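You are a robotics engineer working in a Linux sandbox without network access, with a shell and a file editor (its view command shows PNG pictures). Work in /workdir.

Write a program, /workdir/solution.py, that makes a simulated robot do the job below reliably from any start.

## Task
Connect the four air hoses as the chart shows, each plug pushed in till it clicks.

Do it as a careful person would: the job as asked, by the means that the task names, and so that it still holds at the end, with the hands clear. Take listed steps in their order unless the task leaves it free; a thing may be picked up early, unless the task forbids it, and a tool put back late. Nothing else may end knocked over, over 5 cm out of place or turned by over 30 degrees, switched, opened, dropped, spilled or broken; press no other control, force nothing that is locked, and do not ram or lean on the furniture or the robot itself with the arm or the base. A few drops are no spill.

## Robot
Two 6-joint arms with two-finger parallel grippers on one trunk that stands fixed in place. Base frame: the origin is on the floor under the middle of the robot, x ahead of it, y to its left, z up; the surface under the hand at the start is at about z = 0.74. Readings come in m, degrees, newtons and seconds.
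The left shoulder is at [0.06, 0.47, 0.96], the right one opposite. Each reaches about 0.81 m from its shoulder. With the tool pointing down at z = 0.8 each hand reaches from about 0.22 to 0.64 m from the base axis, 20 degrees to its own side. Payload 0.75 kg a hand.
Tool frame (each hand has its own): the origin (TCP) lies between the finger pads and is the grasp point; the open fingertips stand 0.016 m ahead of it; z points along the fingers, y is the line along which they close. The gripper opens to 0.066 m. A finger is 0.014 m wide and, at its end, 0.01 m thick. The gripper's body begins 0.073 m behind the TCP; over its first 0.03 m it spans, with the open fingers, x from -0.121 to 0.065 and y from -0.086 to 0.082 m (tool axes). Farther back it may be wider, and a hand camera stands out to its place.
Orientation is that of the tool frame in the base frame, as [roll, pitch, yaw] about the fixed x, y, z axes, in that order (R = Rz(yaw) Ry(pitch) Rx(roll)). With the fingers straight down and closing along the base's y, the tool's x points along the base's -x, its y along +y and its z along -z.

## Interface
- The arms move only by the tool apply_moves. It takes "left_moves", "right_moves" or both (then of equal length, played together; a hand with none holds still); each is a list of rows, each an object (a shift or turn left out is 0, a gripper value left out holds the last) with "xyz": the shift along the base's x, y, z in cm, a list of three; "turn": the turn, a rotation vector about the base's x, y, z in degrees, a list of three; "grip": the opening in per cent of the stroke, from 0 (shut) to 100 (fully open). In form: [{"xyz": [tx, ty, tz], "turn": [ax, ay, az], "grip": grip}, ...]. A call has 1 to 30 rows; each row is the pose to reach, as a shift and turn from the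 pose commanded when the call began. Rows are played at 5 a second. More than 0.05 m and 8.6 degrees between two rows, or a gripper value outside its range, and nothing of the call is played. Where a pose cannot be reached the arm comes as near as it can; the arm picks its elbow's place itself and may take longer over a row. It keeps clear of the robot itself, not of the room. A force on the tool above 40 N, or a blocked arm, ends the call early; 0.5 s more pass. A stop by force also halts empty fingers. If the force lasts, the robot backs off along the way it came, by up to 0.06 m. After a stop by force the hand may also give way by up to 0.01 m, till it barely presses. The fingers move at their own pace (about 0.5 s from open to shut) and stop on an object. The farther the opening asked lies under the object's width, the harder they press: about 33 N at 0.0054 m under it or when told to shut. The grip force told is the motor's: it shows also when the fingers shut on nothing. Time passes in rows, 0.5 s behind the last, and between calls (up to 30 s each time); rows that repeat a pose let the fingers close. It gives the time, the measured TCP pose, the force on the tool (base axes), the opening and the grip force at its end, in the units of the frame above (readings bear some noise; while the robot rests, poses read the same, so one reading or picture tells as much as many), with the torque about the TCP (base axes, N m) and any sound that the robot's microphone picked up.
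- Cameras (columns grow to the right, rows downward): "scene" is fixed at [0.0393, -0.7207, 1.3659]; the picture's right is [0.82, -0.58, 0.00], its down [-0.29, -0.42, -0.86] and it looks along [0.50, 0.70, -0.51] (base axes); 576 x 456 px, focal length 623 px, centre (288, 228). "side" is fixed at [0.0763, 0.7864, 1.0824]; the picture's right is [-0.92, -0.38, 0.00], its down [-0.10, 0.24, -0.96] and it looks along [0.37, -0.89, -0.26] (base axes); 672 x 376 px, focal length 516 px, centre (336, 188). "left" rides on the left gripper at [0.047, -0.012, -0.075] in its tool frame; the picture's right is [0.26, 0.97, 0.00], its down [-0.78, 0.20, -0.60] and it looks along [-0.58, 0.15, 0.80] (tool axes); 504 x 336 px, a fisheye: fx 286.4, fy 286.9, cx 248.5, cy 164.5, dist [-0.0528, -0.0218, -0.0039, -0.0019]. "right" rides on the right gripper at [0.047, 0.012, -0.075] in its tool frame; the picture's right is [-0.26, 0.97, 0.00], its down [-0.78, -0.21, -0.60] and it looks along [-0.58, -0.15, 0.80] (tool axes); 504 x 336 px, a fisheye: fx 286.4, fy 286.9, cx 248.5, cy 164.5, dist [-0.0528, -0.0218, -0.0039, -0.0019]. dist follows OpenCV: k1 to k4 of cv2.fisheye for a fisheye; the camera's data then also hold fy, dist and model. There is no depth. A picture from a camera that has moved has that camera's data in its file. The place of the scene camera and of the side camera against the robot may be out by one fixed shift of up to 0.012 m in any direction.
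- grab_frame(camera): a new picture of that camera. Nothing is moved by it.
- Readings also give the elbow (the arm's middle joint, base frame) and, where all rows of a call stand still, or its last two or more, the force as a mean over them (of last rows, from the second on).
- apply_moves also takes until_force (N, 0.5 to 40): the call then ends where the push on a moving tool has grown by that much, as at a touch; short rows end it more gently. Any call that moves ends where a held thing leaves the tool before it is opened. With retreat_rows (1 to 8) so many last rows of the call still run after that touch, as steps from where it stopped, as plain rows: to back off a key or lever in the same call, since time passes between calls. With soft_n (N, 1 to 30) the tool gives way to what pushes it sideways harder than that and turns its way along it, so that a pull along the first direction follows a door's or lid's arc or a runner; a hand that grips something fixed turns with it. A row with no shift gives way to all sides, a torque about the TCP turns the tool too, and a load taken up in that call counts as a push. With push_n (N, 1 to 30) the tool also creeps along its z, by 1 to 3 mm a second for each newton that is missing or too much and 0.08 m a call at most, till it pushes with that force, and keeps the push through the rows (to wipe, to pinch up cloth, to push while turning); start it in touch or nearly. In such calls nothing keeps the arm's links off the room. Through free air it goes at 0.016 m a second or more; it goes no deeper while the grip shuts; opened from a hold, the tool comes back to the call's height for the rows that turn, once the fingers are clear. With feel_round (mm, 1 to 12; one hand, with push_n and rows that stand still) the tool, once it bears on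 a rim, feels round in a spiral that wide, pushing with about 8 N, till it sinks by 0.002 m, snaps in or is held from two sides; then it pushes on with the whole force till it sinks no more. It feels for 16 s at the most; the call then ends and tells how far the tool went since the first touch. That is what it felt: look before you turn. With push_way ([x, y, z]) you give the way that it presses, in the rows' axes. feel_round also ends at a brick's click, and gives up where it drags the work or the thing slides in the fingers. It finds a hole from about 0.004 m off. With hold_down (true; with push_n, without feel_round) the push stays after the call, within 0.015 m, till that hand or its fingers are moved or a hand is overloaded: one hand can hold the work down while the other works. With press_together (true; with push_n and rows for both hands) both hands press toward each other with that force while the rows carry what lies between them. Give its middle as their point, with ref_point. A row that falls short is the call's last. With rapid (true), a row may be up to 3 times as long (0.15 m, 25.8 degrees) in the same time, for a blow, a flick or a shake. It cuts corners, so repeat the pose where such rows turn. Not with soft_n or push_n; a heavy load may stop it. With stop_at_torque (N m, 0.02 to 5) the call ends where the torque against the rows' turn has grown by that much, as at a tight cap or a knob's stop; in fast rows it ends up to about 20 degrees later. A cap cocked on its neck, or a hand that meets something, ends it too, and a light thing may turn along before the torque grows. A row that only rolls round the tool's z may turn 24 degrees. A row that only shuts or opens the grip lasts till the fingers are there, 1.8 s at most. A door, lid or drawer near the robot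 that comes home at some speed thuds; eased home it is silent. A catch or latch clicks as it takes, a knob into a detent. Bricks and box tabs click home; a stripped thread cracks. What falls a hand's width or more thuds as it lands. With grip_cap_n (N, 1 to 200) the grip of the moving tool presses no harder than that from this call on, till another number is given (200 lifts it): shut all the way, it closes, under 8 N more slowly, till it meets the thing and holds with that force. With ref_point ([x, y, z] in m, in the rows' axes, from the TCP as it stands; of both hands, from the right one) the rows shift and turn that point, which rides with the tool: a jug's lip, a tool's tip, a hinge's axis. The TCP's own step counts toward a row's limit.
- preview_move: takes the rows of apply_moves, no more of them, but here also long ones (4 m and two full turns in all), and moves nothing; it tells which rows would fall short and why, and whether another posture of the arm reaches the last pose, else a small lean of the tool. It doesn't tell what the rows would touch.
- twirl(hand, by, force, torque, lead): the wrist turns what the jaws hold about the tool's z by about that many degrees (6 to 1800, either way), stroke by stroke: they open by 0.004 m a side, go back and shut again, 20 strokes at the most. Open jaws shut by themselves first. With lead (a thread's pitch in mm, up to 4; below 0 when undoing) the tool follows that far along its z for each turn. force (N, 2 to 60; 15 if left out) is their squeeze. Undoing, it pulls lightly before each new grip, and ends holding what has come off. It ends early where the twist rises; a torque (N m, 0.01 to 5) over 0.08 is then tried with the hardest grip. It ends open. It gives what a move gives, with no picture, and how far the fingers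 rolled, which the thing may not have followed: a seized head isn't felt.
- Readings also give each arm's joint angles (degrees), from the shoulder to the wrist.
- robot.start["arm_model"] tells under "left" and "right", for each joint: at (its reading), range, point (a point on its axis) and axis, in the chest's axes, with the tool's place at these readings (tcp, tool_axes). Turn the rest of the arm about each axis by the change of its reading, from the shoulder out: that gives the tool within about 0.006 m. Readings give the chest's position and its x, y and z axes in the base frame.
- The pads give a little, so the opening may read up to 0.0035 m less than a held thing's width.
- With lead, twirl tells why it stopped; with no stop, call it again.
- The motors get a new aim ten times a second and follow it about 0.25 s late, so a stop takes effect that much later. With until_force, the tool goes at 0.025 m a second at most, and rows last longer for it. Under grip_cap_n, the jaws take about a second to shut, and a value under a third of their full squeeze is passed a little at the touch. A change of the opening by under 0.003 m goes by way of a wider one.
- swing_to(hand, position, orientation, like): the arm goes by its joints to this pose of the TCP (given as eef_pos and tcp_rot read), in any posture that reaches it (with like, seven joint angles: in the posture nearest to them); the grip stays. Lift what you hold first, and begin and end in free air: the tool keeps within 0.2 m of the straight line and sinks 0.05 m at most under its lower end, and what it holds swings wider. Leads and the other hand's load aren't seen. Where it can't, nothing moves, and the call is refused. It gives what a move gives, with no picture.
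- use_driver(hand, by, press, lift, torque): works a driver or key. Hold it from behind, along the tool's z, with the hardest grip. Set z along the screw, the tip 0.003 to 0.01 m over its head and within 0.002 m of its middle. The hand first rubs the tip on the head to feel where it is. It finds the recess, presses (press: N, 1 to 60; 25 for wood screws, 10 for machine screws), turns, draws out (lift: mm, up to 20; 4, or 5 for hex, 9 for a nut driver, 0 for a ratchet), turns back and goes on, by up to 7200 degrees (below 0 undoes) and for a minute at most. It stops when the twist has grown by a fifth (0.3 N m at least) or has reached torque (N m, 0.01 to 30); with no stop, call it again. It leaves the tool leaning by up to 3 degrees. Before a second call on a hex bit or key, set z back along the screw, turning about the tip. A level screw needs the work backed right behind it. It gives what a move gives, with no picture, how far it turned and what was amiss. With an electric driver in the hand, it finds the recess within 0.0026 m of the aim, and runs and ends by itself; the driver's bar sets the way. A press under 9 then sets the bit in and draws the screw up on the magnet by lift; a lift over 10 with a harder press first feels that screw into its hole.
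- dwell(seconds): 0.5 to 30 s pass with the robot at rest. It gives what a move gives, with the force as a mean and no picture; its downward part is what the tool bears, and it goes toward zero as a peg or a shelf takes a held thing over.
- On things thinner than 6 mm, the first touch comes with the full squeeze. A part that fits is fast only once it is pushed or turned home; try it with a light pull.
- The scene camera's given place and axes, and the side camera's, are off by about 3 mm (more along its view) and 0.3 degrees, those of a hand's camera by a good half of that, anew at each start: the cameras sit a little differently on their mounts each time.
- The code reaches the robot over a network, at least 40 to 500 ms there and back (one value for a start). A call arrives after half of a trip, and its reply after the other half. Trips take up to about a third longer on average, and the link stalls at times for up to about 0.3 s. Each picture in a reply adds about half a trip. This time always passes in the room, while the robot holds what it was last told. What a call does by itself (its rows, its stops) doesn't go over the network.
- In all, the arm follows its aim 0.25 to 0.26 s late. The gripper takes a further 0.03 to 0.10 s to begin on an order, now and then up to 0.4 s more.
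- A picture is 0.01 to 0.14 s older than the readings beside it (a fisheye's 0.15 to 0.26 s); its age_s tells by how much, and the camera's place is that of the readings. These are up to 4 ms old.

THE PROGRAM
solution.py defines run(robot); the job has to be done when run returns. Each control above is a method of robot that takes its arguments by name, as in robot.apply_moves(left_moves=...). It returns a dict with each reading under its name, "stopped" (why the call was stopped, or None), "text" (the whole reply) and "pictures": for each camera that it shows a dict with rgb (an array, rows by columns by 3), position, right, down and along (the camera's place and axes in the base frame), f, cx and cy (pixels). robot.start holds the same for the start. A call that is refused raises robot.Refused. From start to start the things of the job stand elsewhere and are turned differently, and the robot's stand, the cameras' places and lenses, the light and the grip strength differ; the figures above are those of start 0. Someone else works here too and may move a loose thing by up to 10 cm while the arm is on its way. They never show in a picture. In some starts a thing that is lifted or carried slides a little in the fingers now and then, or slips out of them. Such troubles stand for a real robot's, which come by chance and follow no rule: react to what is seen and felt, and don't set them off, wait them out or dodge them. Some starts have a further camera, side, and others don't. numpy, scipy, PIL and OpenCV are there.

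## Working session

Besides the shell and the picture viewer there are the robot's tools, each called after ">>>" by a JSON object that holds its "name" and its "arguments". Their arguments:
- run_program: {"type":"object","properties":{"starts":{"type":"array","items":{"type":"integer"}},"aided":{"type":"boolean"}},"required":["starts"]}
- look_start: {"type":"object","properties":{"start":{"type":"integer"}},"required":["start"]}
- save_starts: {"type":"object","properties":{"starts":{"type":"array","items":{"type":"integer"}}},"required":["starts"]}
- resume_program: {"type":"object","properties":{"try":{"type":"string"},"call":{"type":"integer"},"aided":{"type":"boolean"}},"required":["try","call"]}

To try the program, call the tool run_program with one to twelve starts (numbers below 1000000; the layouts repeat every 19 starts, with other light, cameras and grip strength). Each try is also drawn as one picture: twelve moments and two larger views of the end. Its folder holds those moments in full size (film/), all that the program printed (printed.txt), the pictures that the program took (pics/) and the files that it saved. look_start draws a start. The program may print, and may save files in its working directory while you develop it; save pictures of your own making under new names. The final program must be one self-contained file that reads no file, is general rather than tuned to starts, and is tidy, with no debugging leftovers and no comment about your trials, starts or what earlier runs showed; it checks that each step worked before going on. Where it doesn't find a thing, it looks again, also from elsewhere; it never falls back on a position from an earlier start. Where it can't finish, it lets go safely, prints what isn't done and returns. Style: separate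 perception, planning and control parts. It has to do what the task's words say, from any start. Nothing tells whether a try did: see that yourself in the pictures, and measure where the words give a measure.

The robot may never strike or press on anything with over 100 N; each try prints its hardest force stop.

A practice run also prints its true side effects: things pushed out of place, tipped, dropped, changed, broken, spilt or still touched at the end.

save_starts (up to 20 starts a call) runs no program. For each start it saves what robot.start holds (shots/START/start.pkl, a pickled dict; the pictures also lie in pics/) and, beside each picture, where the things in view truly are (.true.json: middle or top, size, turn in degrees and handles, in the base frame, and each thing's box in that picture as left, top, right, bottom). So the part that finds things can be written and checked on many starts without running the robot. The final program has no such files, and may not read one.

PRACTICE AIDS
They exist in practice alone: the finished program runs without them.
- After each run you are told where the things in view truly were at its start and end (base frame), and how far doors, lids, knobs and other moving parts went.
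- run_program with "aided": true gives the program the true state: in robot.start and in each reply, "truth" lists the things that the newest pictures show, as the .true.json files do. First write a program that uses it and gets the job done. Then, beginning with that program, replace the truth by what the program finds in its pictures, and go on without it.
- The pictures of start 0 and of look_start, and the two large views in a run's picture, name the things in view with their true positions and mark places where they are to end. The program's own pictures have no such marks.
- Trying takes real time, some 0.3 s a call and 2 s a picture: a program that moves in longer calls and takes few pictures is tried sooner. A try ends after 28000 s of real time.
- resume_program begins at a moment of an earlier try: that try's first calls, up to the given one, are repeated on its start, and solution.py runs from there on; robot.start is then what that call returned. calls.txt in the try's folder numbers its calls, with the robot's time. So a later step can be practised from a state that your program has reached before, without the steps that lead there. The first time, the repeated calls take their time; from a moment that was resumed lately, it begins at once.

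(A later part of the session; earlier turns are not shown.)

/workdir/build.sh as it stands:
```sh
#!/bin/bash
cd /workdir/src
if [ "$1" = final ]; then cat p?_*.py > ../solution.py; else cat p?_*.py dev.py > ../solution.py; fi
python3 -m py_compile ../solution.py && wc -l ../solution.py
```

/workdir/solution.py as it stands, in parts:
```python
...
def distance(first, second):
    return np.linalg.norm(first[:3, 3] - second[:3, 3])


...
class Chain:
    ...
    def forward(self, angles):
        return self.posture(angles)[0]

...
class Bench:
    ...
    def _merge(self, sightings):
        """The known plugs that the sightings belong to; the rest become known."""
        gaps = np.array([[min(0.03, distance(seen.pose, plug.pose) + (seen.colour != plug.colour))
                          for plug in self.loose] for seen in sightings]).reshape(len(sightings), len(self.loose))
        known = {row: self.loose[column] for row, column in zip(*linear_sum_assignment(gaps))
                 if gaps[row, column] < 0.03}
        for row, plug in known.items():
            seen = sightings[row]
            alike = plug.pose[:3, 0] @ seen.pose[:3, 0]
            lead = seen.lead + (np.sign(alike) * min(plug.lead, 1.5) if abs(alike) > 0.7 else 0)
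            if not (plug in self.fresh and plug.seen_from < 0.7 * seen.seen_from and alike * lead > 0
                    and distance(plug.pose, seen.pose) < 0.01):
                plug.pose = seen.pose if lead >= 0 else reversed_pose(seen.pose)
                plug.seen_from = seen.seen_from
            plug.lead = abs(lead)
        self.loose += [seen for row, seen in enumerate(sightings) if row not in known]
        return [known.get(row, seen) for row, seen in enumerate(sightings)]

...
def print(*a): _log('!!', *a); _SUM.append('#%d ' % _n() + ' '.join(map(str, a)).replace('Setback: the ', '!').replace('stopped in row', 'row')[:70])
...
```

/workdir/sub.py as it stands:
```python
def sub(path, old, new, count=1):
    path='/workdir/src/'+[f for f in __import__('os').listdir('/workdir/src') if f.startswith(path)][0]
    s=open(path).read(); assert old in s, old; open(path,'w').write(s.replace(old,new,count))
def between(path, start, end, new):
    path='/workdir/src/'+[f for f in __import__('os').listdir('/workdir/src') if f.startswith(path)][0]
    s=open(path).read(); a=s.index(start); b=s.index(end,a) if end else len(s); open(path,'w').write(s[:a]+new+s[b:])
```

```bash
cd /workdir && cat src/p5_control.py
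```

```text
# ======================================================================================
# Control
# ======================================================================================

class Setback(Exception):
    """A step that didn't work and may be tried again."""


def attempt(step):
    """Do a step; returns whether it worked, and tells why if it didn't."""
    try:
        step()
    except Setback as setback:
        print(f"Setback: {setback}.")
        return False
    return True


class Link:
    """The robot, its latest readings, and how many plugs it has heard click in and pop out."""

    def __init__(self, robot):
        self.robot, self.readings, self.clicks, self.pops = robot, robot.start, 0, 0

    def _listen(self, reply):
        heard = " ".join(line for line in reply["text"].splitlines() if line.startswith("heard"))
        self.clicks += "snap" in heard or "click" in heard
        self.pops += "pop" in heard
        return reply

    def move(self, hand, rows):
        """Play rows; returns why they were stopped, or None."""
        try:
            self.readings = self._listen(self.robot.apply_moves(**{hand + "_moves": rows}))
        except self.robot.Refused as refusal:
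            return f"refused: {refusal}"
        return self.readings["stopped"]

    def stay(self, hand):
        """Make the pose that is read the commanded one; returns whether the robot did so."""
        try:
            self.readings = self._listen(self.robot.swing_to(
                hand=hand, position=self.readings[hand + "_eef_pos"],
                orientation=self.readings[hand + "_tcp_rot"], like=self.readings[hand + "_joint angles"]))
        except self.robot.Refused:
            return False
        return not self.readings["stopped"]

    def read_pose(self, hand):
        rotation = Rotation.from_euler("xyz", self.readings[hand + "_tcp_rot"], degrees=True)
        return frame(rotation.as_matrix(), self.readings[hand + "_eef_pos"])


class Arm:
    """Moves one arm to true poses. Its joints sag under load and stop short by their friction,
    so the aim leads the goal by both, and by what the last free move still lacked."""

    SAG = np.radians([0, 0.141, 0.131, 0, 0.5, 0])
    FRICTION = np.radians([0.115, 0.12, 0.4, 0.2, 0.16, 0.2])
    FRICTION_BY_LOAD = np.radians([0, 0.087, 0, 0, 0, 0])
    STIFFNESS = np.array([110, 400, 340, 80, 100, 40])
    STILL = np.radians([0.06, 0.06, 0.08, 0.12, 0.1, 0.15])
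    MOST_BIAS = (0.004, np.radians(1.6))  # At the tool, and in a joint.

    def __init__(self, hand, link, calibration):
        self.hand, self.link, self.calibration = hand, link, calibration
        self.chain = calibration.chains[hand]
        self.aim, self.aim_known = self.joints, False
        self.ways, self.bias, self.bias_at = np.zeros(6), np.zeros(6), self.joints
        self.hold = None

    @property
    def joints(self):
        return self.chain.solve(self.link.read_pose(self.hand))

    @property
    def tool(self):
        return self.calibration.tool(self.hand, self.joints)

    @property
    def opening(self):
        return self.link.readings[self.hand + "_width"]

    @property
    def squeezes(self):
        return self.link.readings[self.hand + "_grasp_force"] > 3

    @property
    def holds(self):
        return self.hold is not None and self.opening > 0.85 * self.hold.part.widths[0]

    @property
    def force(self):
        return np.array(self.link.readings[self.hand + "_wrist_force"])

    def _lead(self, joints):
        load = self.chain.holding_torques(joints)
        return self.SAG * load + self.ways * (self.FRICTION + self.FRICTION_BY_LOAD * np.abs(load))

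    def _bias(self, joints):
        return self.bias * np.exp(-(np.abs(joints - self.bias_at)[:3].max() / np.radians(15)) ** 2)

    def _find_aim(self):
        """At the start and after a stop the robot's aim isn't known; set it anew."""
        if not self.aim_known:
            joints = self.joints
            self.aim_known = self.link.stay(self.hand)
            if self.aim_known:
                self.aim = joints

    def follow(self, path, pace=0.03, opening=None, touching=False):
        """Go through these joint readings in rows of about the length pace."""
        self._find_aim()
        aims, joints, driven = [], self.joints, np.zeros(6, bool)
        for goal in path:
            moving = np.abs(goal - joints) > self.STILL
            self.ways = np.where(moving, np.sign(goal - joints), self.ways)
            joints, driven = np.where(moving, goal, joints), driven | moving
            aims.append(goal + self._lead(goal) + self._bias(goal))
        self._play(aims, pace, opening)
        joints = self.joints
        miss = twist_between(self.chain.forward(joints), self.chain.forward(path[-1]))
        if np.linalg.norm(miss[:3]) > 0.014 or np.linalg.norm(miss[3:]) > np.radians(5):
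            self.aim_known = False
            raise Setback(f"the {self.hand} arm didn't get where it should")
        if not touching:
            self._learn(joints, driven)

    def _learn(self, joints, driven):
        lacking, known = self.aim - joints - self._lead(joints), self._bias(joints)
        size = (distance(self.chain.forward(joints), self.chain.forward(joints + lacking)), np.abs(lacking).max())
        lacking /= max(1, *np.divide(size, self.MOST_BIAS))
        self.bias, self.bias_at = known + 0.7 * driven * (lacking - known), joints

    def line(self, *goals, pace=0.015, **options):
        """Go straight from one true pose to the next."""
        poses = [self.tool]
        for goal in goals:
            start, twist = poses[-1], twist_between(poses[-1], goal)
            count = int(max(np.linalg.norm(twist[:3]) / pace, np.linalg.norm(twist[3:]) / 0.08)) + 1
            poses += [twisted(start, share * twist) for share in np.linspace(0, 1, count + 1)[1:]]
        self.follow([self.calibration.joints(self.hand, pose) for pose in poses[1:]], **options)

    def press(self, *stages):
        """For each pose and force: aim at the pose, and as far beyond as the joints give under the force."""
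        self._find_aim()
        aims = []
        for goal, force in stages:
            joints = self.calibration.joints(self.hand, goal)
            give = self.chain.torques(joints, force) / self.STIFFNESS
            aims.append(joints + self._lead(joints) + self._bias(joints) + give)
        self._play(aims, 0.008, None)

    def relax(self, goal):
        self.ways = np.zeros(6)
        self.press((goal, np.zeros(3)))

    def grip(self, opening):
        if self.link.move(self.hand, [{"grip": 100 * opening / FULL_OPENING}] * 2):
            self.aim_known = False

    def _play(self, aims, pace, opening):
        steps = [step for first, second in zip([self.aim] + aims, aims)
                 for step in self._steps(first, second, pace)]
        for first in range(0, len(steps), 28):
            batch = steps[first:first + 28]
            origin, rows = self.chain.forward(self.aim), []
            for joints in batch + batch[-1:]:
                twist = twist_between(origin, self.chain.forward(joints))
                shift, rotation = twist.reshape(2, 3) @ origin[:3, :3].T
                rows.append({"xyz": (100 * shift).tolist(), "turn": np.degrees(rotation).tolist()})
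            if opening is not None:
                rows[0]["grip"] = 100 * opening / FULL_OPENING
            stopped = self.link.move(self.hand, rows)
            if stopped:
                self.aim, self.aim_known = self.joints, False
                raise Setback(f"the {self.hand} arm: {stopped}")
            self.aim = batch[-1]

    def _steps(self, first, second, pace):
        """The aims after first, up to second, close enough together to be rows."""
        poses = [self.chain.forward(joints) for joints in np.linspace(first, second, 9)]
        twists = np.array([twist_between(a, b) for a, b in zip(poses, poses[1:])]).reshape(-1, 2, 3)
        shift, angle = 8 * np.linalg.norm(twists, axis=2).max(axis=0)
        count = max(shift / pace, angle / np.radians(7.5), np.abs(second - first).max() / np.radians(12))
        return np.linspace(first, second, int(count) + 2)[1:]


class Eyes:
    """Takes pictures with the hand cameras and keeps calibration, chart and bench up to date."""

    MOST_VIEWS = 24

    def __init__(self, link, calibration, chart, bench):
        self.link, self.calibration, self.chart, self.bench = link, calibration, chart, bench
        self.blanks = {hand: Picture(link.robot.start["pictures"][hand], calibration.mount(hand),
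                                     np.eye(4), FULL_OPENING) for hand in HANDS}

    def picture(self, arm):
        data = self.link.robot.grab_frame(camera=arm.hand)["pictures"][arm.hand]
        return Picture(data, arm.tool @ self.calibration.mount(arm.hand), arm.tool, arm.opening)

    def imagine(self, hand, tool):
        """A picture that tells what would be in view from this pose, past the open fingers."""
        self.blanks[hand].camera = tool @ self.calibration.mount(hand)
        return self.blanks[hand]

    def locate(self, arm, picture, taken=()):
        """The fixture's pose as the picture shows it, or None; an empty hand calibrates on it."""
        fixture, spread = self.calibration.fixture, self.calibration.spread(arm.hand, arm.joints)
        doubt, start = np.sqrt(np.diag(spread)[:3].max()), None
        if doubt > 0.003 and not self.bench.home:
            start = match_rings(picture, fixture, spread, 5 if doubt > 0.012 else 2)
            if start is None:
                return None
        fit = fit_face(picture, fixture, 4 * spread, [*self.bench.home, *taken], start)
        if fit is None or fit.edges < 25 or fit.support < 0.6:
            return None
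        seen = inverse(picture.camera) @ fit.pose
        if not arm.hold and self.calibration.count(arm.hand) < self.MOST_VIEWS:
            self.calibration.add_view(arm.hand, arm.joints, seen, fit.information)
            picture.tool, picture.camera = arm.tool, arm.tool @ self.calibration.mount(arm.hand)
        return picture.camera @ seen

    def look(self, arm, plates=False, rows=False):
        """Look at the table, and read the plates or the chart's rows if told; returns the plugs seen."""
        picture = self.picture(arm)
        seen = self.locate(arm, picture)
        if plates and seen is not None:
            self.chart.read_plates(picture, seen)
        if rows and self.calibration.count(arm.hand):
            self.chart.read_rows(picture, self.calibration.fixture)
        if self.calibration.count(arm.hand) < 2:
            return []
        return self.bench.update(picture, self.calibration.fixture)

    def look_at_held(self, arm, just_lifted=False):
        """Measure the arm's hold anew; returns the fixture's pose as seen past the plug, or None."""
        hold, colour = arm.hold, arm.hold.plug.colour
        if not arm.holds:
            raise Setback(f"the {colour} plug slipped out of the fingers")
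        if hold.part is not SIDES:
            return None
        picture = self.picture(arm)
        found = find_held_plug(picture, colour, squared(hold.pose), arm.opening)
        hold.pose, hold.firm = found or (hold.pose, False)
        hold.snared |= just_lifted and is_snared(picture, colour, picture.tool @ hold.pose)
        hold.firm &= not hold.snared
        hold.doubtful |= found is None
        for corners in (BARREL, NIPPLE):
            picture.hidden |= grown(picture.silhouette(carry(picture.tool @ hold.pose, corners)), 3)
        return self.locate(arm, picture)

    def look_at_ports(self, arm, colours):
        """For those of the ports that are well in view: how deep a plug of its colour is in, or None."""
        picture = self.picture(arm)
        seen = self.locate(arm, picture, colours)
        fixture = self.calibration.fixture if seen is None else seen
        return {port: find_seated_plug(picture, colour, fixture, port)
                for port, colour in colours.items() if shows_port(picture, fixture, port)}


class Hands:
    """The arms' skills: going places, picking, laying down and inserting."""

    PARKED = (0.34, 0.36, 0.96, -90, 0)
    NUDGES = 0.001 * np.array([(0, 0.5), (0, 1.2), (0, 0), (0, -0.9), (1.3, 0.4), (-1.3, 0.4)])
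    # Depths of the tip and forces along the port. A light push from the first touch on lets the
    # tip slide into the bore; a bare feed would let the soft waist carry it off sideways.
    FEEDS = ((-0.002, 1.5), (-0.0015, 3), (-0.0005, 4), (0.0005, 4), (0.0015, 4.5), (0.003, 5),
             (0.005, 5), (0.007, 5))
    PUSHES = ((0.011, 9), (0.014, 14), (0.014, 19), (0.014, 24))

    def __init__(self, link, calibration, planner, eyes):
        self.link, self.planner, self.eyes = link, planner, eyes
        self.arms = {hand: Arm(hand, link, calibration) for hand in HANDS}
        # The ports whose plugs have clicked, and those that a taut hose may have pulled at since.
        self.clicked, self.strained = set(), set()

    # --- going places ---

    def go(self, arm, goal, opening=None, height=0.0):
        widest = round(max(arm.opening, opening or 0), 3)
        path = self.planner.route(arm.hand, arm.tool, goal, widest, arm.hold and arm.hold.pose, height)
        if path is None:
            raise Setback(f"there is no clear way for the {arm.hand} hand")
        arm.follow(path, pace=0.02 if arm.hold else 0.04, opening=opening)

    def park(self, hand):
        arm, pose = self.arms[hand], look_out(hand, *self.PARKED)
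        if distance(arm.tool, pose) > 0.03:
            self.go(arm, pose, FULL_OPENING)

    def take_turn(self, hand):
        """This hand's arm, with the other one out of its way."""
        self.park(other_hand(hand))
        return self.arms[hand]

    def _carry(self, arm, goal, height):
        """Lift the plug to this height, take it across and lower it to the goal."""
        try:
            self.go(arm, goal, height=height + goal[2, 3] - (goal @ arm.hold.pose)[2, 3])
        except Setback:
            arm.hold.doubtful = True
            self.strained |= self.clicked
            raise

    # --- picking and laying down ---

    def pick(self, step):
        """Take the step's plug off the table."""
        arm = self.take_turn(step.grasp.hand)
        self.go(arm, backed(step.grasp.tool, HOVER), step.grasp.grip.opening)
        self._regard(arm, step, HOVER)
        arm.line(backed(step.grasp.tool, 0.02), opening=step.grasp.grip.opening)
        self._regard(arm, step, 0.02)
        arm.line(backed(step.grasp.tool, 0.012), step.grasp.tool, pace=0.006,
                 opening=step.grasp.grip.opening, touching=True)
        self._close_on(arm, step.grasp.grip.part, step.plug)
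        arm.line(moved(arm.tool, 0.025 * Z), pace=0.008)
        self.eyes.look_at_held(arm, just_lifted=True)

    def _regard(self, arm, step, back):
        """Look at the plug from just behind its grasp, and follow it if it lies elsewhere."""
        plug = step.plug
        for _ in range(3):
            if plug not in self.eyes.look(arm) and step.grasp.grip.part is not HOSE:
                raise Setback(f"the {plug.colour} plug isn't where it was")
            grasp = self.planner.best_grasp(arm.hand, plug, like=step.grasp)
            if grasp is None:
                raise Setback(f"the {plug.colour} plug can't be grasped as it lies")
            step.grasp, goal = grasp, backed(grasp.tool, back)
            twist = twist_between(arm.tool, goal)
            if np.linalg.norm(twist[:2]) < 0.15 * back + 0.002 and np.linalg.norm(twist[3:]) < 0.15:
                return
            if back < HOVER:
                arm.line(backed(arm.tool, 0.025))
                self.go(arm, backed(goal, 0.025), grasp.grip.opening)
                arm.line(goal)
            else:
                self.go(arm, goal, grasp.grip.opening)
        raise Setback(f"the {plug.colour} plug doesn't stay where it is seen")

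    @staticmethod
    def _close_on(arm, part, plug):
        hold = Hold(arm.hand, arm.tool, part, plug)
        arm.grip(0)
        if not part.widths[0] < arm.opening < part.widths[1]:
            raise Setback(f"the fingers closed to {1000 * arm.opening:.1f} mm, "
                          f"not on the {plug.colour} {part.name} alone")
        arm.hold = hold

    def set_aside(self, arm):
        """Lay a held plug down where it can be grasped well or, if it may be caught, where it lay.
        Returns whether one was laid down. One that sticks in a port is left there."""
        shunned = []
        while arm.holds and len(shunned) < 3 and self._tip(arm)[0] < 0.003:
            spot = None if arm.hold.doubtful else self.planner.best_spot(arm.hold, shunned)
            shunned.append(flattened(arm.hold.plug.pose) if spot is None else spot)
            if attempt(lambda: self._lay_down(arm, shunned[-1])):
                return True
        return False

    def _tip(self, arm):
        """Where the held plug's tip is in the fixture's frame; far off unless it is level with the ports."""
        tip = carry(inverse(self.planner.calibration.fixture) @ arm.tool @ arm.hold.pose, PLUG_TIP * X)
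        return tip if abs(tip[2]) < 0.012 and arm.hold.part is SIDES else -X

    def _lay_down(self, arm, spot):
        hold = arm.hold

        def laying_pose():
            tool = spot @ inverse(hold.resting)
            lowest = min(carry(tool, finger_points(hold.part.widths[1]))[:, 2].min() - 0.001,
                         carry(tool @ hold.pose, PLUG_POINTS)[:, 2].min() + 0.002)
            return moved(tool, max(0, TABLE_Z - lowest) * Z)

        if self._tip(arm)[0] > -0.008:
            arm.line(moved(arm.tool, -STAND_OFF * X), pace=0.006)
        height = min(CARRY_Z, TABLE_Z + 0.03 + 0.3 * distance(arm.tool, laying_pose()))
        self._carry(arm, moved(laying_pose(), 0.022 * Z), height)
        self.eyes.look_at_held(arm)
        arm.line(laying_pose(), pace=0.006, touching=True)
        if arm.tool[2, 3] > laying_pose()[2, 3] + 0.008 and not hold.doubtful:
            arm.line(moved(arm.tool, 0.015 * Z))
            raise Setback(f"something lies under the {hold.plug.colour} plug")
        hold.plug.pose = spot
        self.let_go(arm)

    @staticmethod
    def let_go(arm):
        arm.hold = None
        if arm.squeezes:
            arm.grip(arm.opening + 0.011)
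        if arm.tool[2, 3] < TABLE_Z + 0.06:
            arm.line(backed(arm.tool, 0.045))

    # --- inserting ---

    def insert(self, arm, planned):
        """Bring the held plug to its port and push it home; returns whether it clicked."""
        approach = arm.hold.firm and self.planner.approach_with(arm.hold, tight=planned)
        for nudge in self.NUDGES:
            if approach:
                self._come_before_port(arm, approach)
                approach = self._sight(arm, approach)
            if approach:
                arm.line(approach.tool(-0.007, nudge), pace=0.008)
                approach = self._sight(arm, approach)
            if not approach:
                return False
            self._enter(arm, approach, nudge)
            if approach.entered(arm.tool) and self._latch(arm, approach):
                return True
            arm.line(approach.tool(-STAND_OFF), pace=0.008)
        return False

    def _come_before_port(self, arm, approach):
        """Come from above, so that the hoses that are connected stay under the plug, not ahead of it."""
        before = approach.tool(-STAND_OFF)
        rise = 0.1 if approach.port in VALVE_PORTS else 0.04
        self._carry(arm, self.planner.highest(arm.hand, before, rise), CARRY_Z)
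        arm.line(before)

    def _sight(self, arm, earlier):
        """The approach anew, by plug and port as one picture shows them."""
        seen = self.eyes.look_at_held(arm)
        approach = arm.hold.firm and self.planner.approach(arm.hand, earlier.port, arm.hold.pose,
                                                           True, earlier.roll)
        if approach:
            mouths = [carry(fixture, PORT_Y[approach.port] * Y)
                      for fixture in (approach.fixture, earlier.fixture if seen is None else seen)]
            approach.fixture = moved(approach.fixture, mouths[1] - mouths[0])
        return approach

    def _enter(self, arm, approach, nudge):
        """Feed the tip into the bore."""
        arm.line(approach.tool(-0.0028, nudge), pace=0.0025, touching=True)
        arm.press(*[(approach.tool(depth, nudge), force * approach.fixture[:3, 0])
                    for depth, force in self.FEEDS])

    def _latch(self, arm, approach):
        """Push harder by steps until the plug clicks; returns whether it has clicked."""
        clicks = self.link.clicks
        for depth, force in self.PUSHES:
            pressed = attempt(lambda: arm.press((approach.tool(depth), force * approach.fixture[:3, 0])))
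            if not pressed or self.link.clicks > clicks or np.linalg.norm(arm.force) > 35:
                break
        attempt(lambda: arm.relax(approach.tool(min(approach.tip(arm.tool)[0], NIPPLE_LENGTH))))
        if self.link.clicks > clicks:
            self.clicked.add(approach.port)
        self.strained.discard(approach.port)
        return approach.port in self.clicked

    def press_seated(self, plug):
        """Push on a plug that sits in its port. One that hasn't clicked is drawn out and put in again."""
        hand, approach = self.planner.strongest_approach(plug.port)
        if approach is None:
            raise Setback(f"the seated {plug.colour} plug is out of reach")
        arm, tool = self.take_turn(hand), approach.tool(approach.tip(plug.pose @ inverse(approach.held))[0])
        self.go(arm, backed(tool, HOVER), 0.03)
        arm.line(backed(tool, 0.02))
        arm.line(tool, pace=0.006)
        self._close_on(arm, SIDES, plug)
        if not self._latch(arm, approach):
            arm.line(approach.tool(-STAND_OFF), pace=0.008)
            self.eyes.look_at_held(arm)
            self.insert(arm, True)


def look_out(hand, x, y, z, yaw, lean):
    """A pose to look from, given for the left hand and mirrored for the right one."""
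    return frame(tool_axes(*np.radians([SIDE[hand] * yaw, lean])), (x, SIDE[hand] * y, z))
```

```bash
cd /workdir && cp -r src src_bak_019 && python3 - <<'EOF'
from sub import *
sub('p2', """        gaps = np.array([[min(0.03, distance(seen.pose, plug.pose) + (seen.colour != plug.colour))
                          for plug in self.loose] for seen in sightings]).reshape(len(sightings), len(self.loose))
""", """        gaps = np.reshape([min(0.03, distance(seen.pose, plug.pose) + (seen.colour != plug.colour))
                           for seen in sightings for plug in self.loose], (len(sightings), len(self.loose)))
""")
sub('p5', """        size = (distance(self.chain.forward(joints), self.chain.forward(joints + lacking)), np.abs(lacking).max())
        lacking /= max(1, *np.divide(size, self.MOST_BIAS))
""", """        shift = distance(self.chain.forward(joints), self.chain.forward(joints + lacking))
        lacking /= max(1, *np.divide((shift, np.abs(lacking).max()), self.MOST_BIAS))
""")
sub('p1', """    \"\"\"A rough pose of the fixture from the pattern of its rings, and how many rings agree.\"\"\"""",
 """    \"\"\"A rough pose of the fixture from the pattern of its rings; None if fewer than needed agree.\"\"\"""")
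EOF
./build.sh final && python3 - <<'EOF'
import ast, re, collections
import numpy as np
from scipy.optimize import linear_sum_assignment
for a,b in ((0,0),(0,3),(2,0)):
    g=np.reshape([1.0 for _ in range(a) for _ in range(b)],(a,b)); print(g.shape, linear_sum_assignment(g))
src=open('/workdir/solution.py').read()
tree=ast.parse(src)
words=collections.Counter(re.findall(r'[A-Za-z_][A-Za-z_0-9]*',src))
names=set()
for n in ast.walk(tree):
    if isinstance(n,(ast.FunctionDef,ast.ClassDef)): names.add(n.name)
    elif isinstance(n,ast.Name) and isinstance(n.ctx,ast.Store): names.add(n.id)
    elif isinstance(n,ast.Attribute) and isinstance(n.ctx,ast.Store): names.add(n.attr)
    elif isinstance(n,ast.arg): names.add(n.arg)
    elif isinstance(n,ast.alias): names.add((n.asname or n.name))
print('used once:',sorted(k for k in names if words[k]==1))
# unused args / locals per function
for f in ast.walk(tree):
    if isinstance(f,ast.FunctionDef):
        loads={n.id for n in ast.walk(f) if isinstance(n,ast.Name) and isinstance(n.ctx,ast.Load)}
        stores={n.id for n in ast.walk(f) if isinstance(n,ast.Name) and isinstance(n.ctx,ast.Store)}|{a.arg for a in f.args.args}
        un=[s for s in stores-loads if s!='_']
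        if un: print(f.name,un)
print([ (i+1,len(l)) for i,l in enumerate(src.splitlines()) if len(l)>112])
print([l for l in src.splitlines() if re.search(r'open\(|truth|pickle|imwrite|imread|debug|trial|start \d|TODO',l)])
EOF
```

```text
2372 ../solution.py
(0, 0) (array([], dtype=int64), array([], dtype=int64))
(0, 3) (array([], dtype=int64), array([], dtype=int64))
(2, 0) (array([], dtype=int64), array([], dtype=int64))
used once: []
[]
['        def misses(trial):', '            seen = picture.project(carry(twisted(expected, trial), points))', '            return ((seen - targets) * normals).sum(axis=1) + trial[6]']
```

```bash
cd /workdir && sed -i 's/def misses(trial):/def misses(guess):/; s/twisted(expected, trial), points/twisted(expected, guess), points/; s/sum(axis=1) + trial\[6\]/sum(axis=1) + guess[6]/' src/p1_perception.py && ./build.sh final && grep -n "trial" solution.py; md5sum solution.py; tail -5 solution.py
```

```text
2372 ../solution.py
c3f06c2556e5457caa7c0f8c6d27a6fb  solution.py
                attempt(lambda: self.hands.park(hand))


def run(robot):
    Job(robot).run()
```

>>> {"name": "run_program", "arguments": {"starts": [100,101,102,103,104,105,106,107,108,109]}}

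```text
start 100: the program ran to its end; ended at 819 s after 465 calls; force stops 2, the hardest at 40 N; side effects: none; picture: runs/020_start100/film.png
truly, at the start (base frame, m): blue air hose middle [0.259, 0.203, 0.743]; blue hose plug middle [0.32, 0.084, 0.748], turned 43.0 degrees; blue hose plug middle [0.363, 0.12, 0.748], turned 43.0 degrees; yellow air hose middle [0.258, -0.265, 0.743]; yellow hose plug middle [0.292, -0.136, 0.748], turned -24.0 degrees; yellow hose plug middle [0.342, -0.162, 0.748], turned -24.0 degrees; red air hose middle [0.472, 0.3, 0.743]; red hose plug middle [0.427, 0.185, 0.748], turned -22.0 degrees; red hose plug middle [0.478, 0.163, 0.748], turned -21.0 degrees; green air hose middle [0.387, -0.215, 0.743]; green hose plug middle [0.394, -0.082, 0.748], turned -12.0 degrees; green hose plug middle [0.448, -0.097, 0.748], turned -12.0 degrees
truly, at the end (base frame, m): blue air hose middle [0.392, 0.176, 0.761]; blue hose plug middle [0.494, 0.028, 0.78], turned -165.0 degrees; blue hose plug middle [0.494, 0.334, 0.78], turned -39.0 degrees; yellow air hose middle [0.378, -0.003, 0.757]; yellow hose plug middle [0.494, 0.116, 0.78], turned 8.0 degrees; yellow hose plug middle [0.494, -0.122, 0.78], turned -40.0 degrees; red air hose middle [0.385, 0.095, 0.772]; red hose plug middle [0.494, -0.016, 0.78], turned -103.0 degrees; red hose plug middle [0.494, 0.222, 0.78], turned -113.0 degrees; green air hose middle [0.394, -0.081, 0.757]; green hose plug middle [0.494, 0.072, 0.78], turned 89.0 degrees; green hose plug middle [0.494, -0.235, 0.78], turned -56.0 degrees
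Setback: the red plug doesn't stay where it is seen.
Setback: the left arm: stopped in row 19 (left hand): the arm was blocked; the commanded pose is now the measured one.
Setback: the left arm: stopped in row 10 (left hand): the force on the tool passed its limit at 40 N (the readings are from after the stop); the commanded pose is now the measured one.
Setback: the left arm: stopped in row 11 (left hand): the force on the tool passed its limit at 40 N (the readings are from after the stop); the commanded pose is now the measured one.
Setback: the fingers closed to 12.5 mm, not on the red barrel alone.

start 101: the program ran to its end; ended at 428 s after 257 calls; force stops 0; side effects: none; picture: runs/020_start101/film.png
truly, at the start (base frame, m): blue air hose middle [0.301, 0.195, 0.743]; blue hose plug middle [0.351, 0.071, 0.748], turned 37.0 degrees; blue hose plug middle [0.398, 0.103, 0.748], turned 37.0 degrees; yellow air hose middle [0.355, -0.236, 0.743]; yellow hose plug middle [0.264, -0.139, 0.748], turned 34.0 degrees; yellow hose plug middle [0.313, -0.11, 0.748], turned 38.0 degrees; red air hose middle [0.391, 0.341, 0.743]; red hose plug middle [0.401, 0.208, 0.748], turned 19.0 degrees; red hose plug middle [0.455, 0.223, 0.748], turned 19.0 degrees; green air hose middle [0.362, -0.162, 0.748]; green hose plug middle [0.318, -0.037, 0.748], turned 0.0 degrees; green hose plug middle [0.374, -0.033, 0.748], turned 9.0 degrees
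truly, at the end (base frame, m): blue air hose middle [0.392, 0.181, 0.758]; blue hose plug middle [0.494, 0.028, 0.78], turned 178.0 degrees; blue hose plug middle [0.494, 0.335, 0.78], turned -135.0 degrees; yellow air hose middle [0.377, -0.004, 0.759]; yellow hose plug middle [0.494, 0.116, 0.78], turned -150.0 degrees; yellow hose plug middle [0.493, -0.122, 0.78], turned 47.0 degrees; red air hose middle [0.378, 0.103, 0.757]; red hose plug middle [0.494, -0.016, 0.779], turned 102.0 degrees; red hose plug middle [0.494, 0.222, 0.78], turned 76.0 degrees; green air hose middle [0.392, -0.083, 0.76]; green hose plug middle [0.494, 0.072, 0.78], turned 85.0 degrees; green hose plug middle [0.494, -0.235, 0.78], turned 5.0 degrees

start 102: the program ran to its end; ended at 782 s after 406 calls; force stops 0; side effects: none; picture: runs/020_start102/film.png
truly, at the start (base frame, m): blue air hose middle [0.394, 0.172, 0.745]; blue hose plug middle [0.41, 0.039, 0.748], turned 27.0 degrees; blue hose plug middle [0.458, 0.058, 0.748], turned 24.0 degrees; yellow air hose middle [0.335, -0.211, 0.743]; yellow hose plug middle [0.286, -0.087, 0.748], turned 13.0 degrees; yellow hose plug middle [0.341, -0.078, 0.748], turned 12.0 degrees; red air hose middle [0.368, 0.197, 0.744]; red hose plug middle [0.308, 0.077, 0.748], turned -9.0 degrees; red hose plug middle [0.363, 0.065, 0.748], turned -21.0 degrees; green air hose middle [0.417, -0.286, 0.761]; green hose plug middle [0.415, -0.156, 0.748], turned -178.0 degrees; green hose plug middle [0.472, -0.168, 0.748], turned 161.0 degrees
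truly, at the end (base frame, m): blue air hose middle [0.392, 0.181, 0.76]; blue hose plug middle [0.494, 0.028, 0.78], turned 144.0 degrees; blue hose plug middle [0.494, 0.335, 0.78], turned 88.0 degrees; yellow air hose middle [0.38, -0.013, 0.764]; yellow hose plug middle [0.494, 0.116, 0.78], turned -101.0 degrees; yellow hose plug middle [0.494, -0.122, 0.78], turned 14.0 degrees; red air hose middle [0.378, 0.103, 0.758]; red hose plug middle [0.494, -0.016, 0.78], turned 162.0 degrees; red hose plug middle [0.494, 0.222, 0.78], turned -165.0 degrees; green air hose middle [0.392, -0.08, 0.759]; green hose plug middle [0.494, 0.072, 0.78], turned 92.0 degrees; green hose plug middle [0.493, -0.235, 0.78], turned 130.0 degrees
Setback: the blue plug can't be grasped as it lies.

start 103: the program ran to its end; ended at 618 s after 319 calls; force stops 0; side effects: none; picture: runs/020_start103/film.png
truly, at the start (base frame, m): blue air hose middle [0.287, 0.179, 0.743]; blue hose plug middle [0.248, 0.051, 0.748], turned -2.0 degrees; blue hose plug middle [0.304, 0.047, 0.748], turned -2.0 degrees; yellow air hose middle [0.337, -0.241, 0.743]; yellow hose plug middle [0.298, -0.114, 0.748], turned 8.0 degrees; yellow hose plug middle [0.353, -0.109, 0.748], turned 8.0 degrees; red air hose middle [0.358, 0.088, 0.743]; red hose plug middle [0.297, -0.034, 0.748], turned -3.0 degrees; red hose plug middle [0.353, -0.04, 0.748], turned -3.0 degrees; green air hose middle [0.458, -0.279, 0.743]; green hose plug middle [0.391, -0.179, 0.748], turned 42.0 degrees; green hose plug middle [0.435, -0.144, 0.748], turned 43.0 degrees
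truly, at the end (base frame, m): blue air hose middle [0.392, 0.08, 0.761]; blue hose plug middle [0.494, -0.072, 0.78], turned 92.0 degrees; blue hose plug middle [0.494, 0.235, 0.78], turned -156.0 degrees; yellow air hose middle [0.381, -0.112, 0.755]; yellow hose plug middle [0.493, 0.016, 0.78], turned 8.0 degrees; yellow hose plug middle [0.494, -0.222, 0.78], turned 90.0 degrees; red air hose middle [0.453, 0.009, 0.768]; red hose plug middle [0.493, -0.116, 0.78], turned -90.0 degrees; red hose plug middle [0.494, 0.122, 0.78], turned -168.0 degrees; green air hose middle [0.392, -0.175, 0.762]; green hose plug middle [0.494, -0.028, 0.779], turned -10.0 degrees; green hose plug middle [0.494, -0.335, 0.78], turned -3.0 degrees
Setback: the fingers closed to 2.5 mm, not on the red barrel's ends alone.
Setback: the blue plug can't be put in as it is held.

start 104: the program ran to its end; ended at 485 s after 278 calls; force stops 0; side effects: none; picture: runs/020_start104/film.png
truly, at the start (base frame, m): blue air hose middle [0.378, 0.158, 0.746]; blue hose plug middle [0.349, 0.045, 0.748], turned -23.0 degrees; blue hose plug middle [0.4, 0.022, 0.748], turned -22.0 degrees; yellow air hose middle [0.46, -0.179, 0.743]; yellow hose plug middle [0.412, -0.054, 0.748], turned 12.0 degrees; yellow hose plug middle [0.468, -0.046, 0.748], turned 12.0 degrees; red air hose middle [0.39, 0.224, 0.743]; red hose plug middle [0.411, 0.092, 0.748], turned 29.0 degrees; red hose plug middle [0.463, 0.112, 0.748], turned 24.0 degrees; green air hose middle [0.511, -0.258, 0.744]; green hose plug middle [0.464, -0.141, 0.748], turned 22.0 degrees; green hose plug middle [0.517, -0.123, 0.748], turned 23.0 degrees
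truly, at the end (base frame, m): blue air hose middle [0.447, 0.115, 0.765]; blue hose plug middle [0.544, -0.022, 0.78], turned 92.0 degrees; blue hose plug middle [0.544, 0.285, 0.78], turned 75.0 degrees; yellow air hose middle [0.429, -0.055, 0.758]; yellow hose plug middle [0.544, 0.066, 0.78], turned 13.0 degrees; yellow hose plug middle [0.544, -0.172, 0.78], turned 97.0 degrees; red air hose middle [0.432, 0.071, 0.761]; red hose plug middle [0.544, -0.066, 0.78], turned -91.0 degrees; red hose plug middle [0.544, 0.172, 0.78], turned 167.0 degrees; green air hose middle [0.441, -0.13, 0.761]; green hose plug middle [0.544, 0.022, 0.78], turned 88.0 degrees; green hose plug middle [0.543, -0.285, 0.78], turned 97.0 degrees

start 105: the program ran to its end; ended at 506 s after 273 calls; force stops 0; side effects: none; picture: runs/020_start105/film.png
truly, at the start (base frame, m): blue air hose middle [0.315, 0.075, 0.743]; blue hose plug middle [0.295, -0.057, 0.748], turned 6.0 degrees; blue hose plug middle [0.35, -0.053, 0.748], turned 6.0 degrees; yellow air hose middle [0.298, -0.376, 0.743]; yellow hose plug middle [0.265, -0.247, 0.748], turned 5.0 degrees; yellow hose plug middle [0.321, -0.245, 0.748], turned 5.0 degrees; red air hose middle [0.377, 0.178, 0.743]; red hose plug middle [0.376, 0.045, 0.748], turned 14.0 degrees; red hose plug middle [0.43, 0.057, 0.748], turned 15.0 degrees; green air hose middle [0.445, -0.371, 0.743]; green hose plug middle [0.398, -0.247, 0.748], turned 11.0 degrees; green hose plug middle [0.453, -0.238, 0.748], turned 11.0 degrees
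truly, at the end (base frame, m): blue air hose middle [0.393, 0.022, 0.762]; blue hose plug middle [0.494, -0.122, 0.78], turned 179.0 degrees; blue hose plug middle [0.494, 0.185, 0.78], turned 97.0 degrees; yellow air hose middle [0.379, -0.155, 0.757]; yellow hose plug middle [0.494, -0.034, 0.78], turned -72.0 degrees; yellow hose plug middle [0.494, -0.272, 0.78], turned -5.0 degrees; red air hose middle [0.385, -0.026, 0.759]; red hose plug middle [0.494, -0.166, 0.78], turned 133.0 degrees; red hose plug middle [0.494, 0.072, 0.78], turned 174.0 degrees; green air hose middle [0.392, -0.233, 0.76]; green hose plug middle [0.494, -0.078, 0.779], turned -13.0 degrees; green hose plug middle [0.494, -0.385, 0.78], turned -88.0 degrees

start 106: the program ran to its end; ended at 672 s after 353 calls; force stops 0; side effects: none; picture: runs/020_start106/film.png
truly, at the start (base frame, m): blue air hose middle [0.356, 0.244, 0.743]; blue hose plug middle [0.324, 0.114, 0.748], turned 1.0 degrees; blue hose plug middle [0.38, 0.113, 0.748], turned 1.0 degrees; yellow air hose middle [0.352, -0.215, 0.743]; yellow hose plug middle [0.304, -0.091, 0.748], turned 12.0 degrees; yellow hose plug middle [0.359, -0.082, 0.748], turned 12.0 degrees; red air hose middle [0.481, 0.3, 0.743]; red hose plug middle [0.43, 0.177, 0.748], turned -7.0 degrees; red hose plug middle [0.485, 0.167, 0.748], turned -7.0 degrees; green air hose middle [0.506, -0.191, 0.743]; green hose plug middle [0.436, -0.084, 0.748], turned 31.0 degrees; green hose plug middle [0.485, -0.057, 0.748], turned 31.0 degrees
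truly, at the end (base frame, m): blue air hose middle [0.442, 0.124, 0.76]; blue hose plug middle [0.543, -0.022, 0.78], turned 97.0 degrees; blue hose plug middle [0.544, 0.285, 0.78], turned -117.0 degrees; yellow air hose middle [0.429, -0.052, 0.758]; yellow hose plug middle [0.544, 0.066, 0.78], turned 24.0 degrees; yellow hose plug middle [0.544, -0.172, 0.78], turned 14.0 degrees; red air hose middle [0.436, 0.077, 0.758]; red hose plug middle [0.544, -0.066, 0.78], turned 171.0 degrees; red hose plug middle [0.544, 0.172, 0.78], turned -176.0 degrees; green air hose middle [0.444, -0.133, 0.762]; green hose plug middle [0.544, 0.022, 0.78], turned 92.0 degrees; green hose plug middle [0.544, -0.285, 0.78], turned -169.0 degrees
Setback: the red plug can't be put in as it is held.
Setback: the green plug can't be put in as it is held.

start 107: the program ran to its end; ended at 758 s after 439 calls; force stops 1, the hardest at 40 N; side effects: none; picture: runs/020_start107/film.png
truly, at the start (base frame, m): blue air hose middle [0.449, 0.144, 0.743]; blue hose plug middle [0.364, 0.042, 0.748], turned -24.0 degrees; blue hose plug middle [0.414, 0.016, 0.748], turned -24.0 degrees; yellow air hose middle [0.427, -0.309, 0.744]; yellow hose plug middle [0.338, -0.211, 0.748], turned 17.0 degrees; yellow hose plug middle [0.386, -0.18, 0.748], turned -54.0 degrees; red air hose middle [0.493, 0.322, 0.743]; red hose plug middle [0.465, 0.192, 0.748], turned 3.0 degrees; red hose plug middle [0.521, 0.192, 0.748], turned 3.0 degrees; green air hose middle [0.426, -0.304, 0.745]; green hose plug middle [0.456, -0.172, 0.748], turned -7.0 degrees; green hose plug middle [0.504, -0.198, 0.748], turned -31.0 degrees
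truly, at the end (base frame, m): blue air hose middle [0.479, 0.132, 0.768]; blue hose plug middle [0.544, -0.022, 0.78], turned 90.0 degrees; blue hose plug middle [0.544, 0.285, 0.78], turned -143.0 degrees; yellow air hose middle [0.439, -0.081, 0.76]; yellow hose plug middle [0.544, 0.066, 0.78], turned -89.0 degrees; yellow hose plug middle [0.544, -0.172, 0.78], turned 49.0 degrees; red air hose middle [0.428, 0.054, 0.759]; red hose plug middle [0.544, -0.066, 0.78], turned 147.0 degrees; red hose plug middle [0.544, 0.172, 0.78], turned 136.0 degrees; green air hose middle [0.442, -0.127, 0.76]; green hose plug middle [0.544, 0.022, 0.78], turned 83.0 degrees; green hose plug middle [0.544, -0.285, 0.78], turned 85.0 degrees
Setback: the left arm didn't get where it should.
Setback: the left arm didn't get where it should.
Setback: the blue plug can't be put in as it is held.
Setback: the right arm: stopped in row 4 (right hand): the force on the tool passed its limit at 40 N (the readings are from after the stop); the commanded pose is now the measured one.

start 108: the program ran to its end; ended at 739 s after 419 calls; force stops 0; side effects: none; picture: runs/020_start108/film.png
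truly, at the start (base frame, m): blue air hose middle [0.356, 0.138, 0.743]; blue hose plug middle [0.298, 0.03, 0.748], turned -30.0 degrees; blue hose plug middle [0.346, 0.001, 0.748], turned -29.0 degrees; yellow air hose middle [0.35, -0.199, 0.743]; yellow hose plug middle [0.367, -0.067, 0.748], turned -17.0 degrees; yellow hose plug middle [0.42, -0.085, 0.748], turned -17.0 degrees; red air hose middle [0.42, 0.246, 0.743]; red hose plug middle [0.414, 0.113, 0.748], turned 12.0 degrees; red hose plug middle [0.469, 0.122, 0.748], turned 13.0 degrees; green air hose middle [0.407, -0.371, 0.743]; green hose plug middle [0.395, -0.238, 0.748], turned -4.0 degrees; green hose plug middle [0.451, -0.245, 0.748], turned -4.0 degrees; hose chart middle [0.754, -0.167, 0.898], turned -100.0 degrees
truly, at the end (base frame, m): blue air hose middle [0.398, 0.078, 0.754]; blue hose plug middle [0.494, -0.072, 0.78], turned 166.0 degrees; blue hose plug middle [0.494, 0.235, 0.78], turned 145.0 degrees; yellow air hose middle [0.378, -0.102, 0.757]; yellow hose plug middle [0.494, 0.016, 0.78], turned -61.0 degrees; yellow hose plug middle [0.494, -0.222, 0.78], turned 24.0 degrees; red air hose middle [0.411, 0.007, 0.775]; red hose plug middle [0.494, -0.116, 0.78], turned -89.0 degrees; red hose plug middle [0.494, 0.122, 0.78], turned 164.0 degrees; green air hose middle [0.392, -0.182, 0.761]; green hose plug middle [0.494, -0.028, 0.78], turned -53.0 degrees; green hose plug middle [0.494, -0.335, 0.78], turned 68.0 degrees
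Setback: the blue plug can't be put in as it is held.
Setback: there is no clear way for the left hand.
Setback: there is no clear way for the left hand.
Setback: the red plug doesn't stay where it is seen.

start 109: the program ran to its end; ended at 439 s after 261 calls; force stops 0; side effects: none; picture: runs/020_start109/film.png
truly, at the start (base frame, m): blue air hose middle [0.308, 0.065, 0.743]; blue hose plug middle [0.321, -0.068, 0.748], turned 21.0 degrees; blue hose plug middle [0.374, -0.051, 0.748], turned 21.0 degrees; yellow air hose middle [0.34, -0.284, 0.743]; yellow hose plug middle [0.305, -0.156, 0.748], turned 6.0 degrees; yellow hose plug middle [0.361, -0.153, 0.748], turned 6.0 degrees; red air hose middle [0.375, 0.211, 0.743]; red hose plug middle [0.394, 0.079, 0.748], turned 23.0 degrees; red hose plug middle [0.447, 0.098, 0.748], turned 23.0 degrees; green air hose middle [0.458, -0.259, 0.743]; green hose plug middle [0.411, -0.135, 0.748], turned 11.0 degrees; green hose plug middle [0.467, -0.127, 0.748], turned 11.0 degrees
truly, at the end (base frame, m): blue air hose middle [0.391, 0.03, 0.76]; blue hose plug middle [0.494, -0.122, 0.78], turned -168.0 degrees; blue hose plug middle [0.493, 0.185, 0.78], turned 60.0 degrees; yellow air hose middle [0.378, -0.153, 0.76]; yellow hose plug middle [0.494, -0.034, 0.78], turned -12.0 degrees; yellow hose plug middle [0.494, -0.272, 0.78], turned 59.0 degrees; red air hose middle [0.378, -0.047, 0.759]; red hose plug middle [0.494, -0.166, 0.78], turned 82.0 degrees; red hose plug middle [0.494, 0.072, 0.78], turned 168.0 degrees; green air hose middle [0.435, -0.242, 0.756]; green hose plug middle [0.494, -0.078, 0.78], turned -91.0 degrees; green hose plug middle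 [0.494, -0.385, 0.78], turned 91.0 degrees
```

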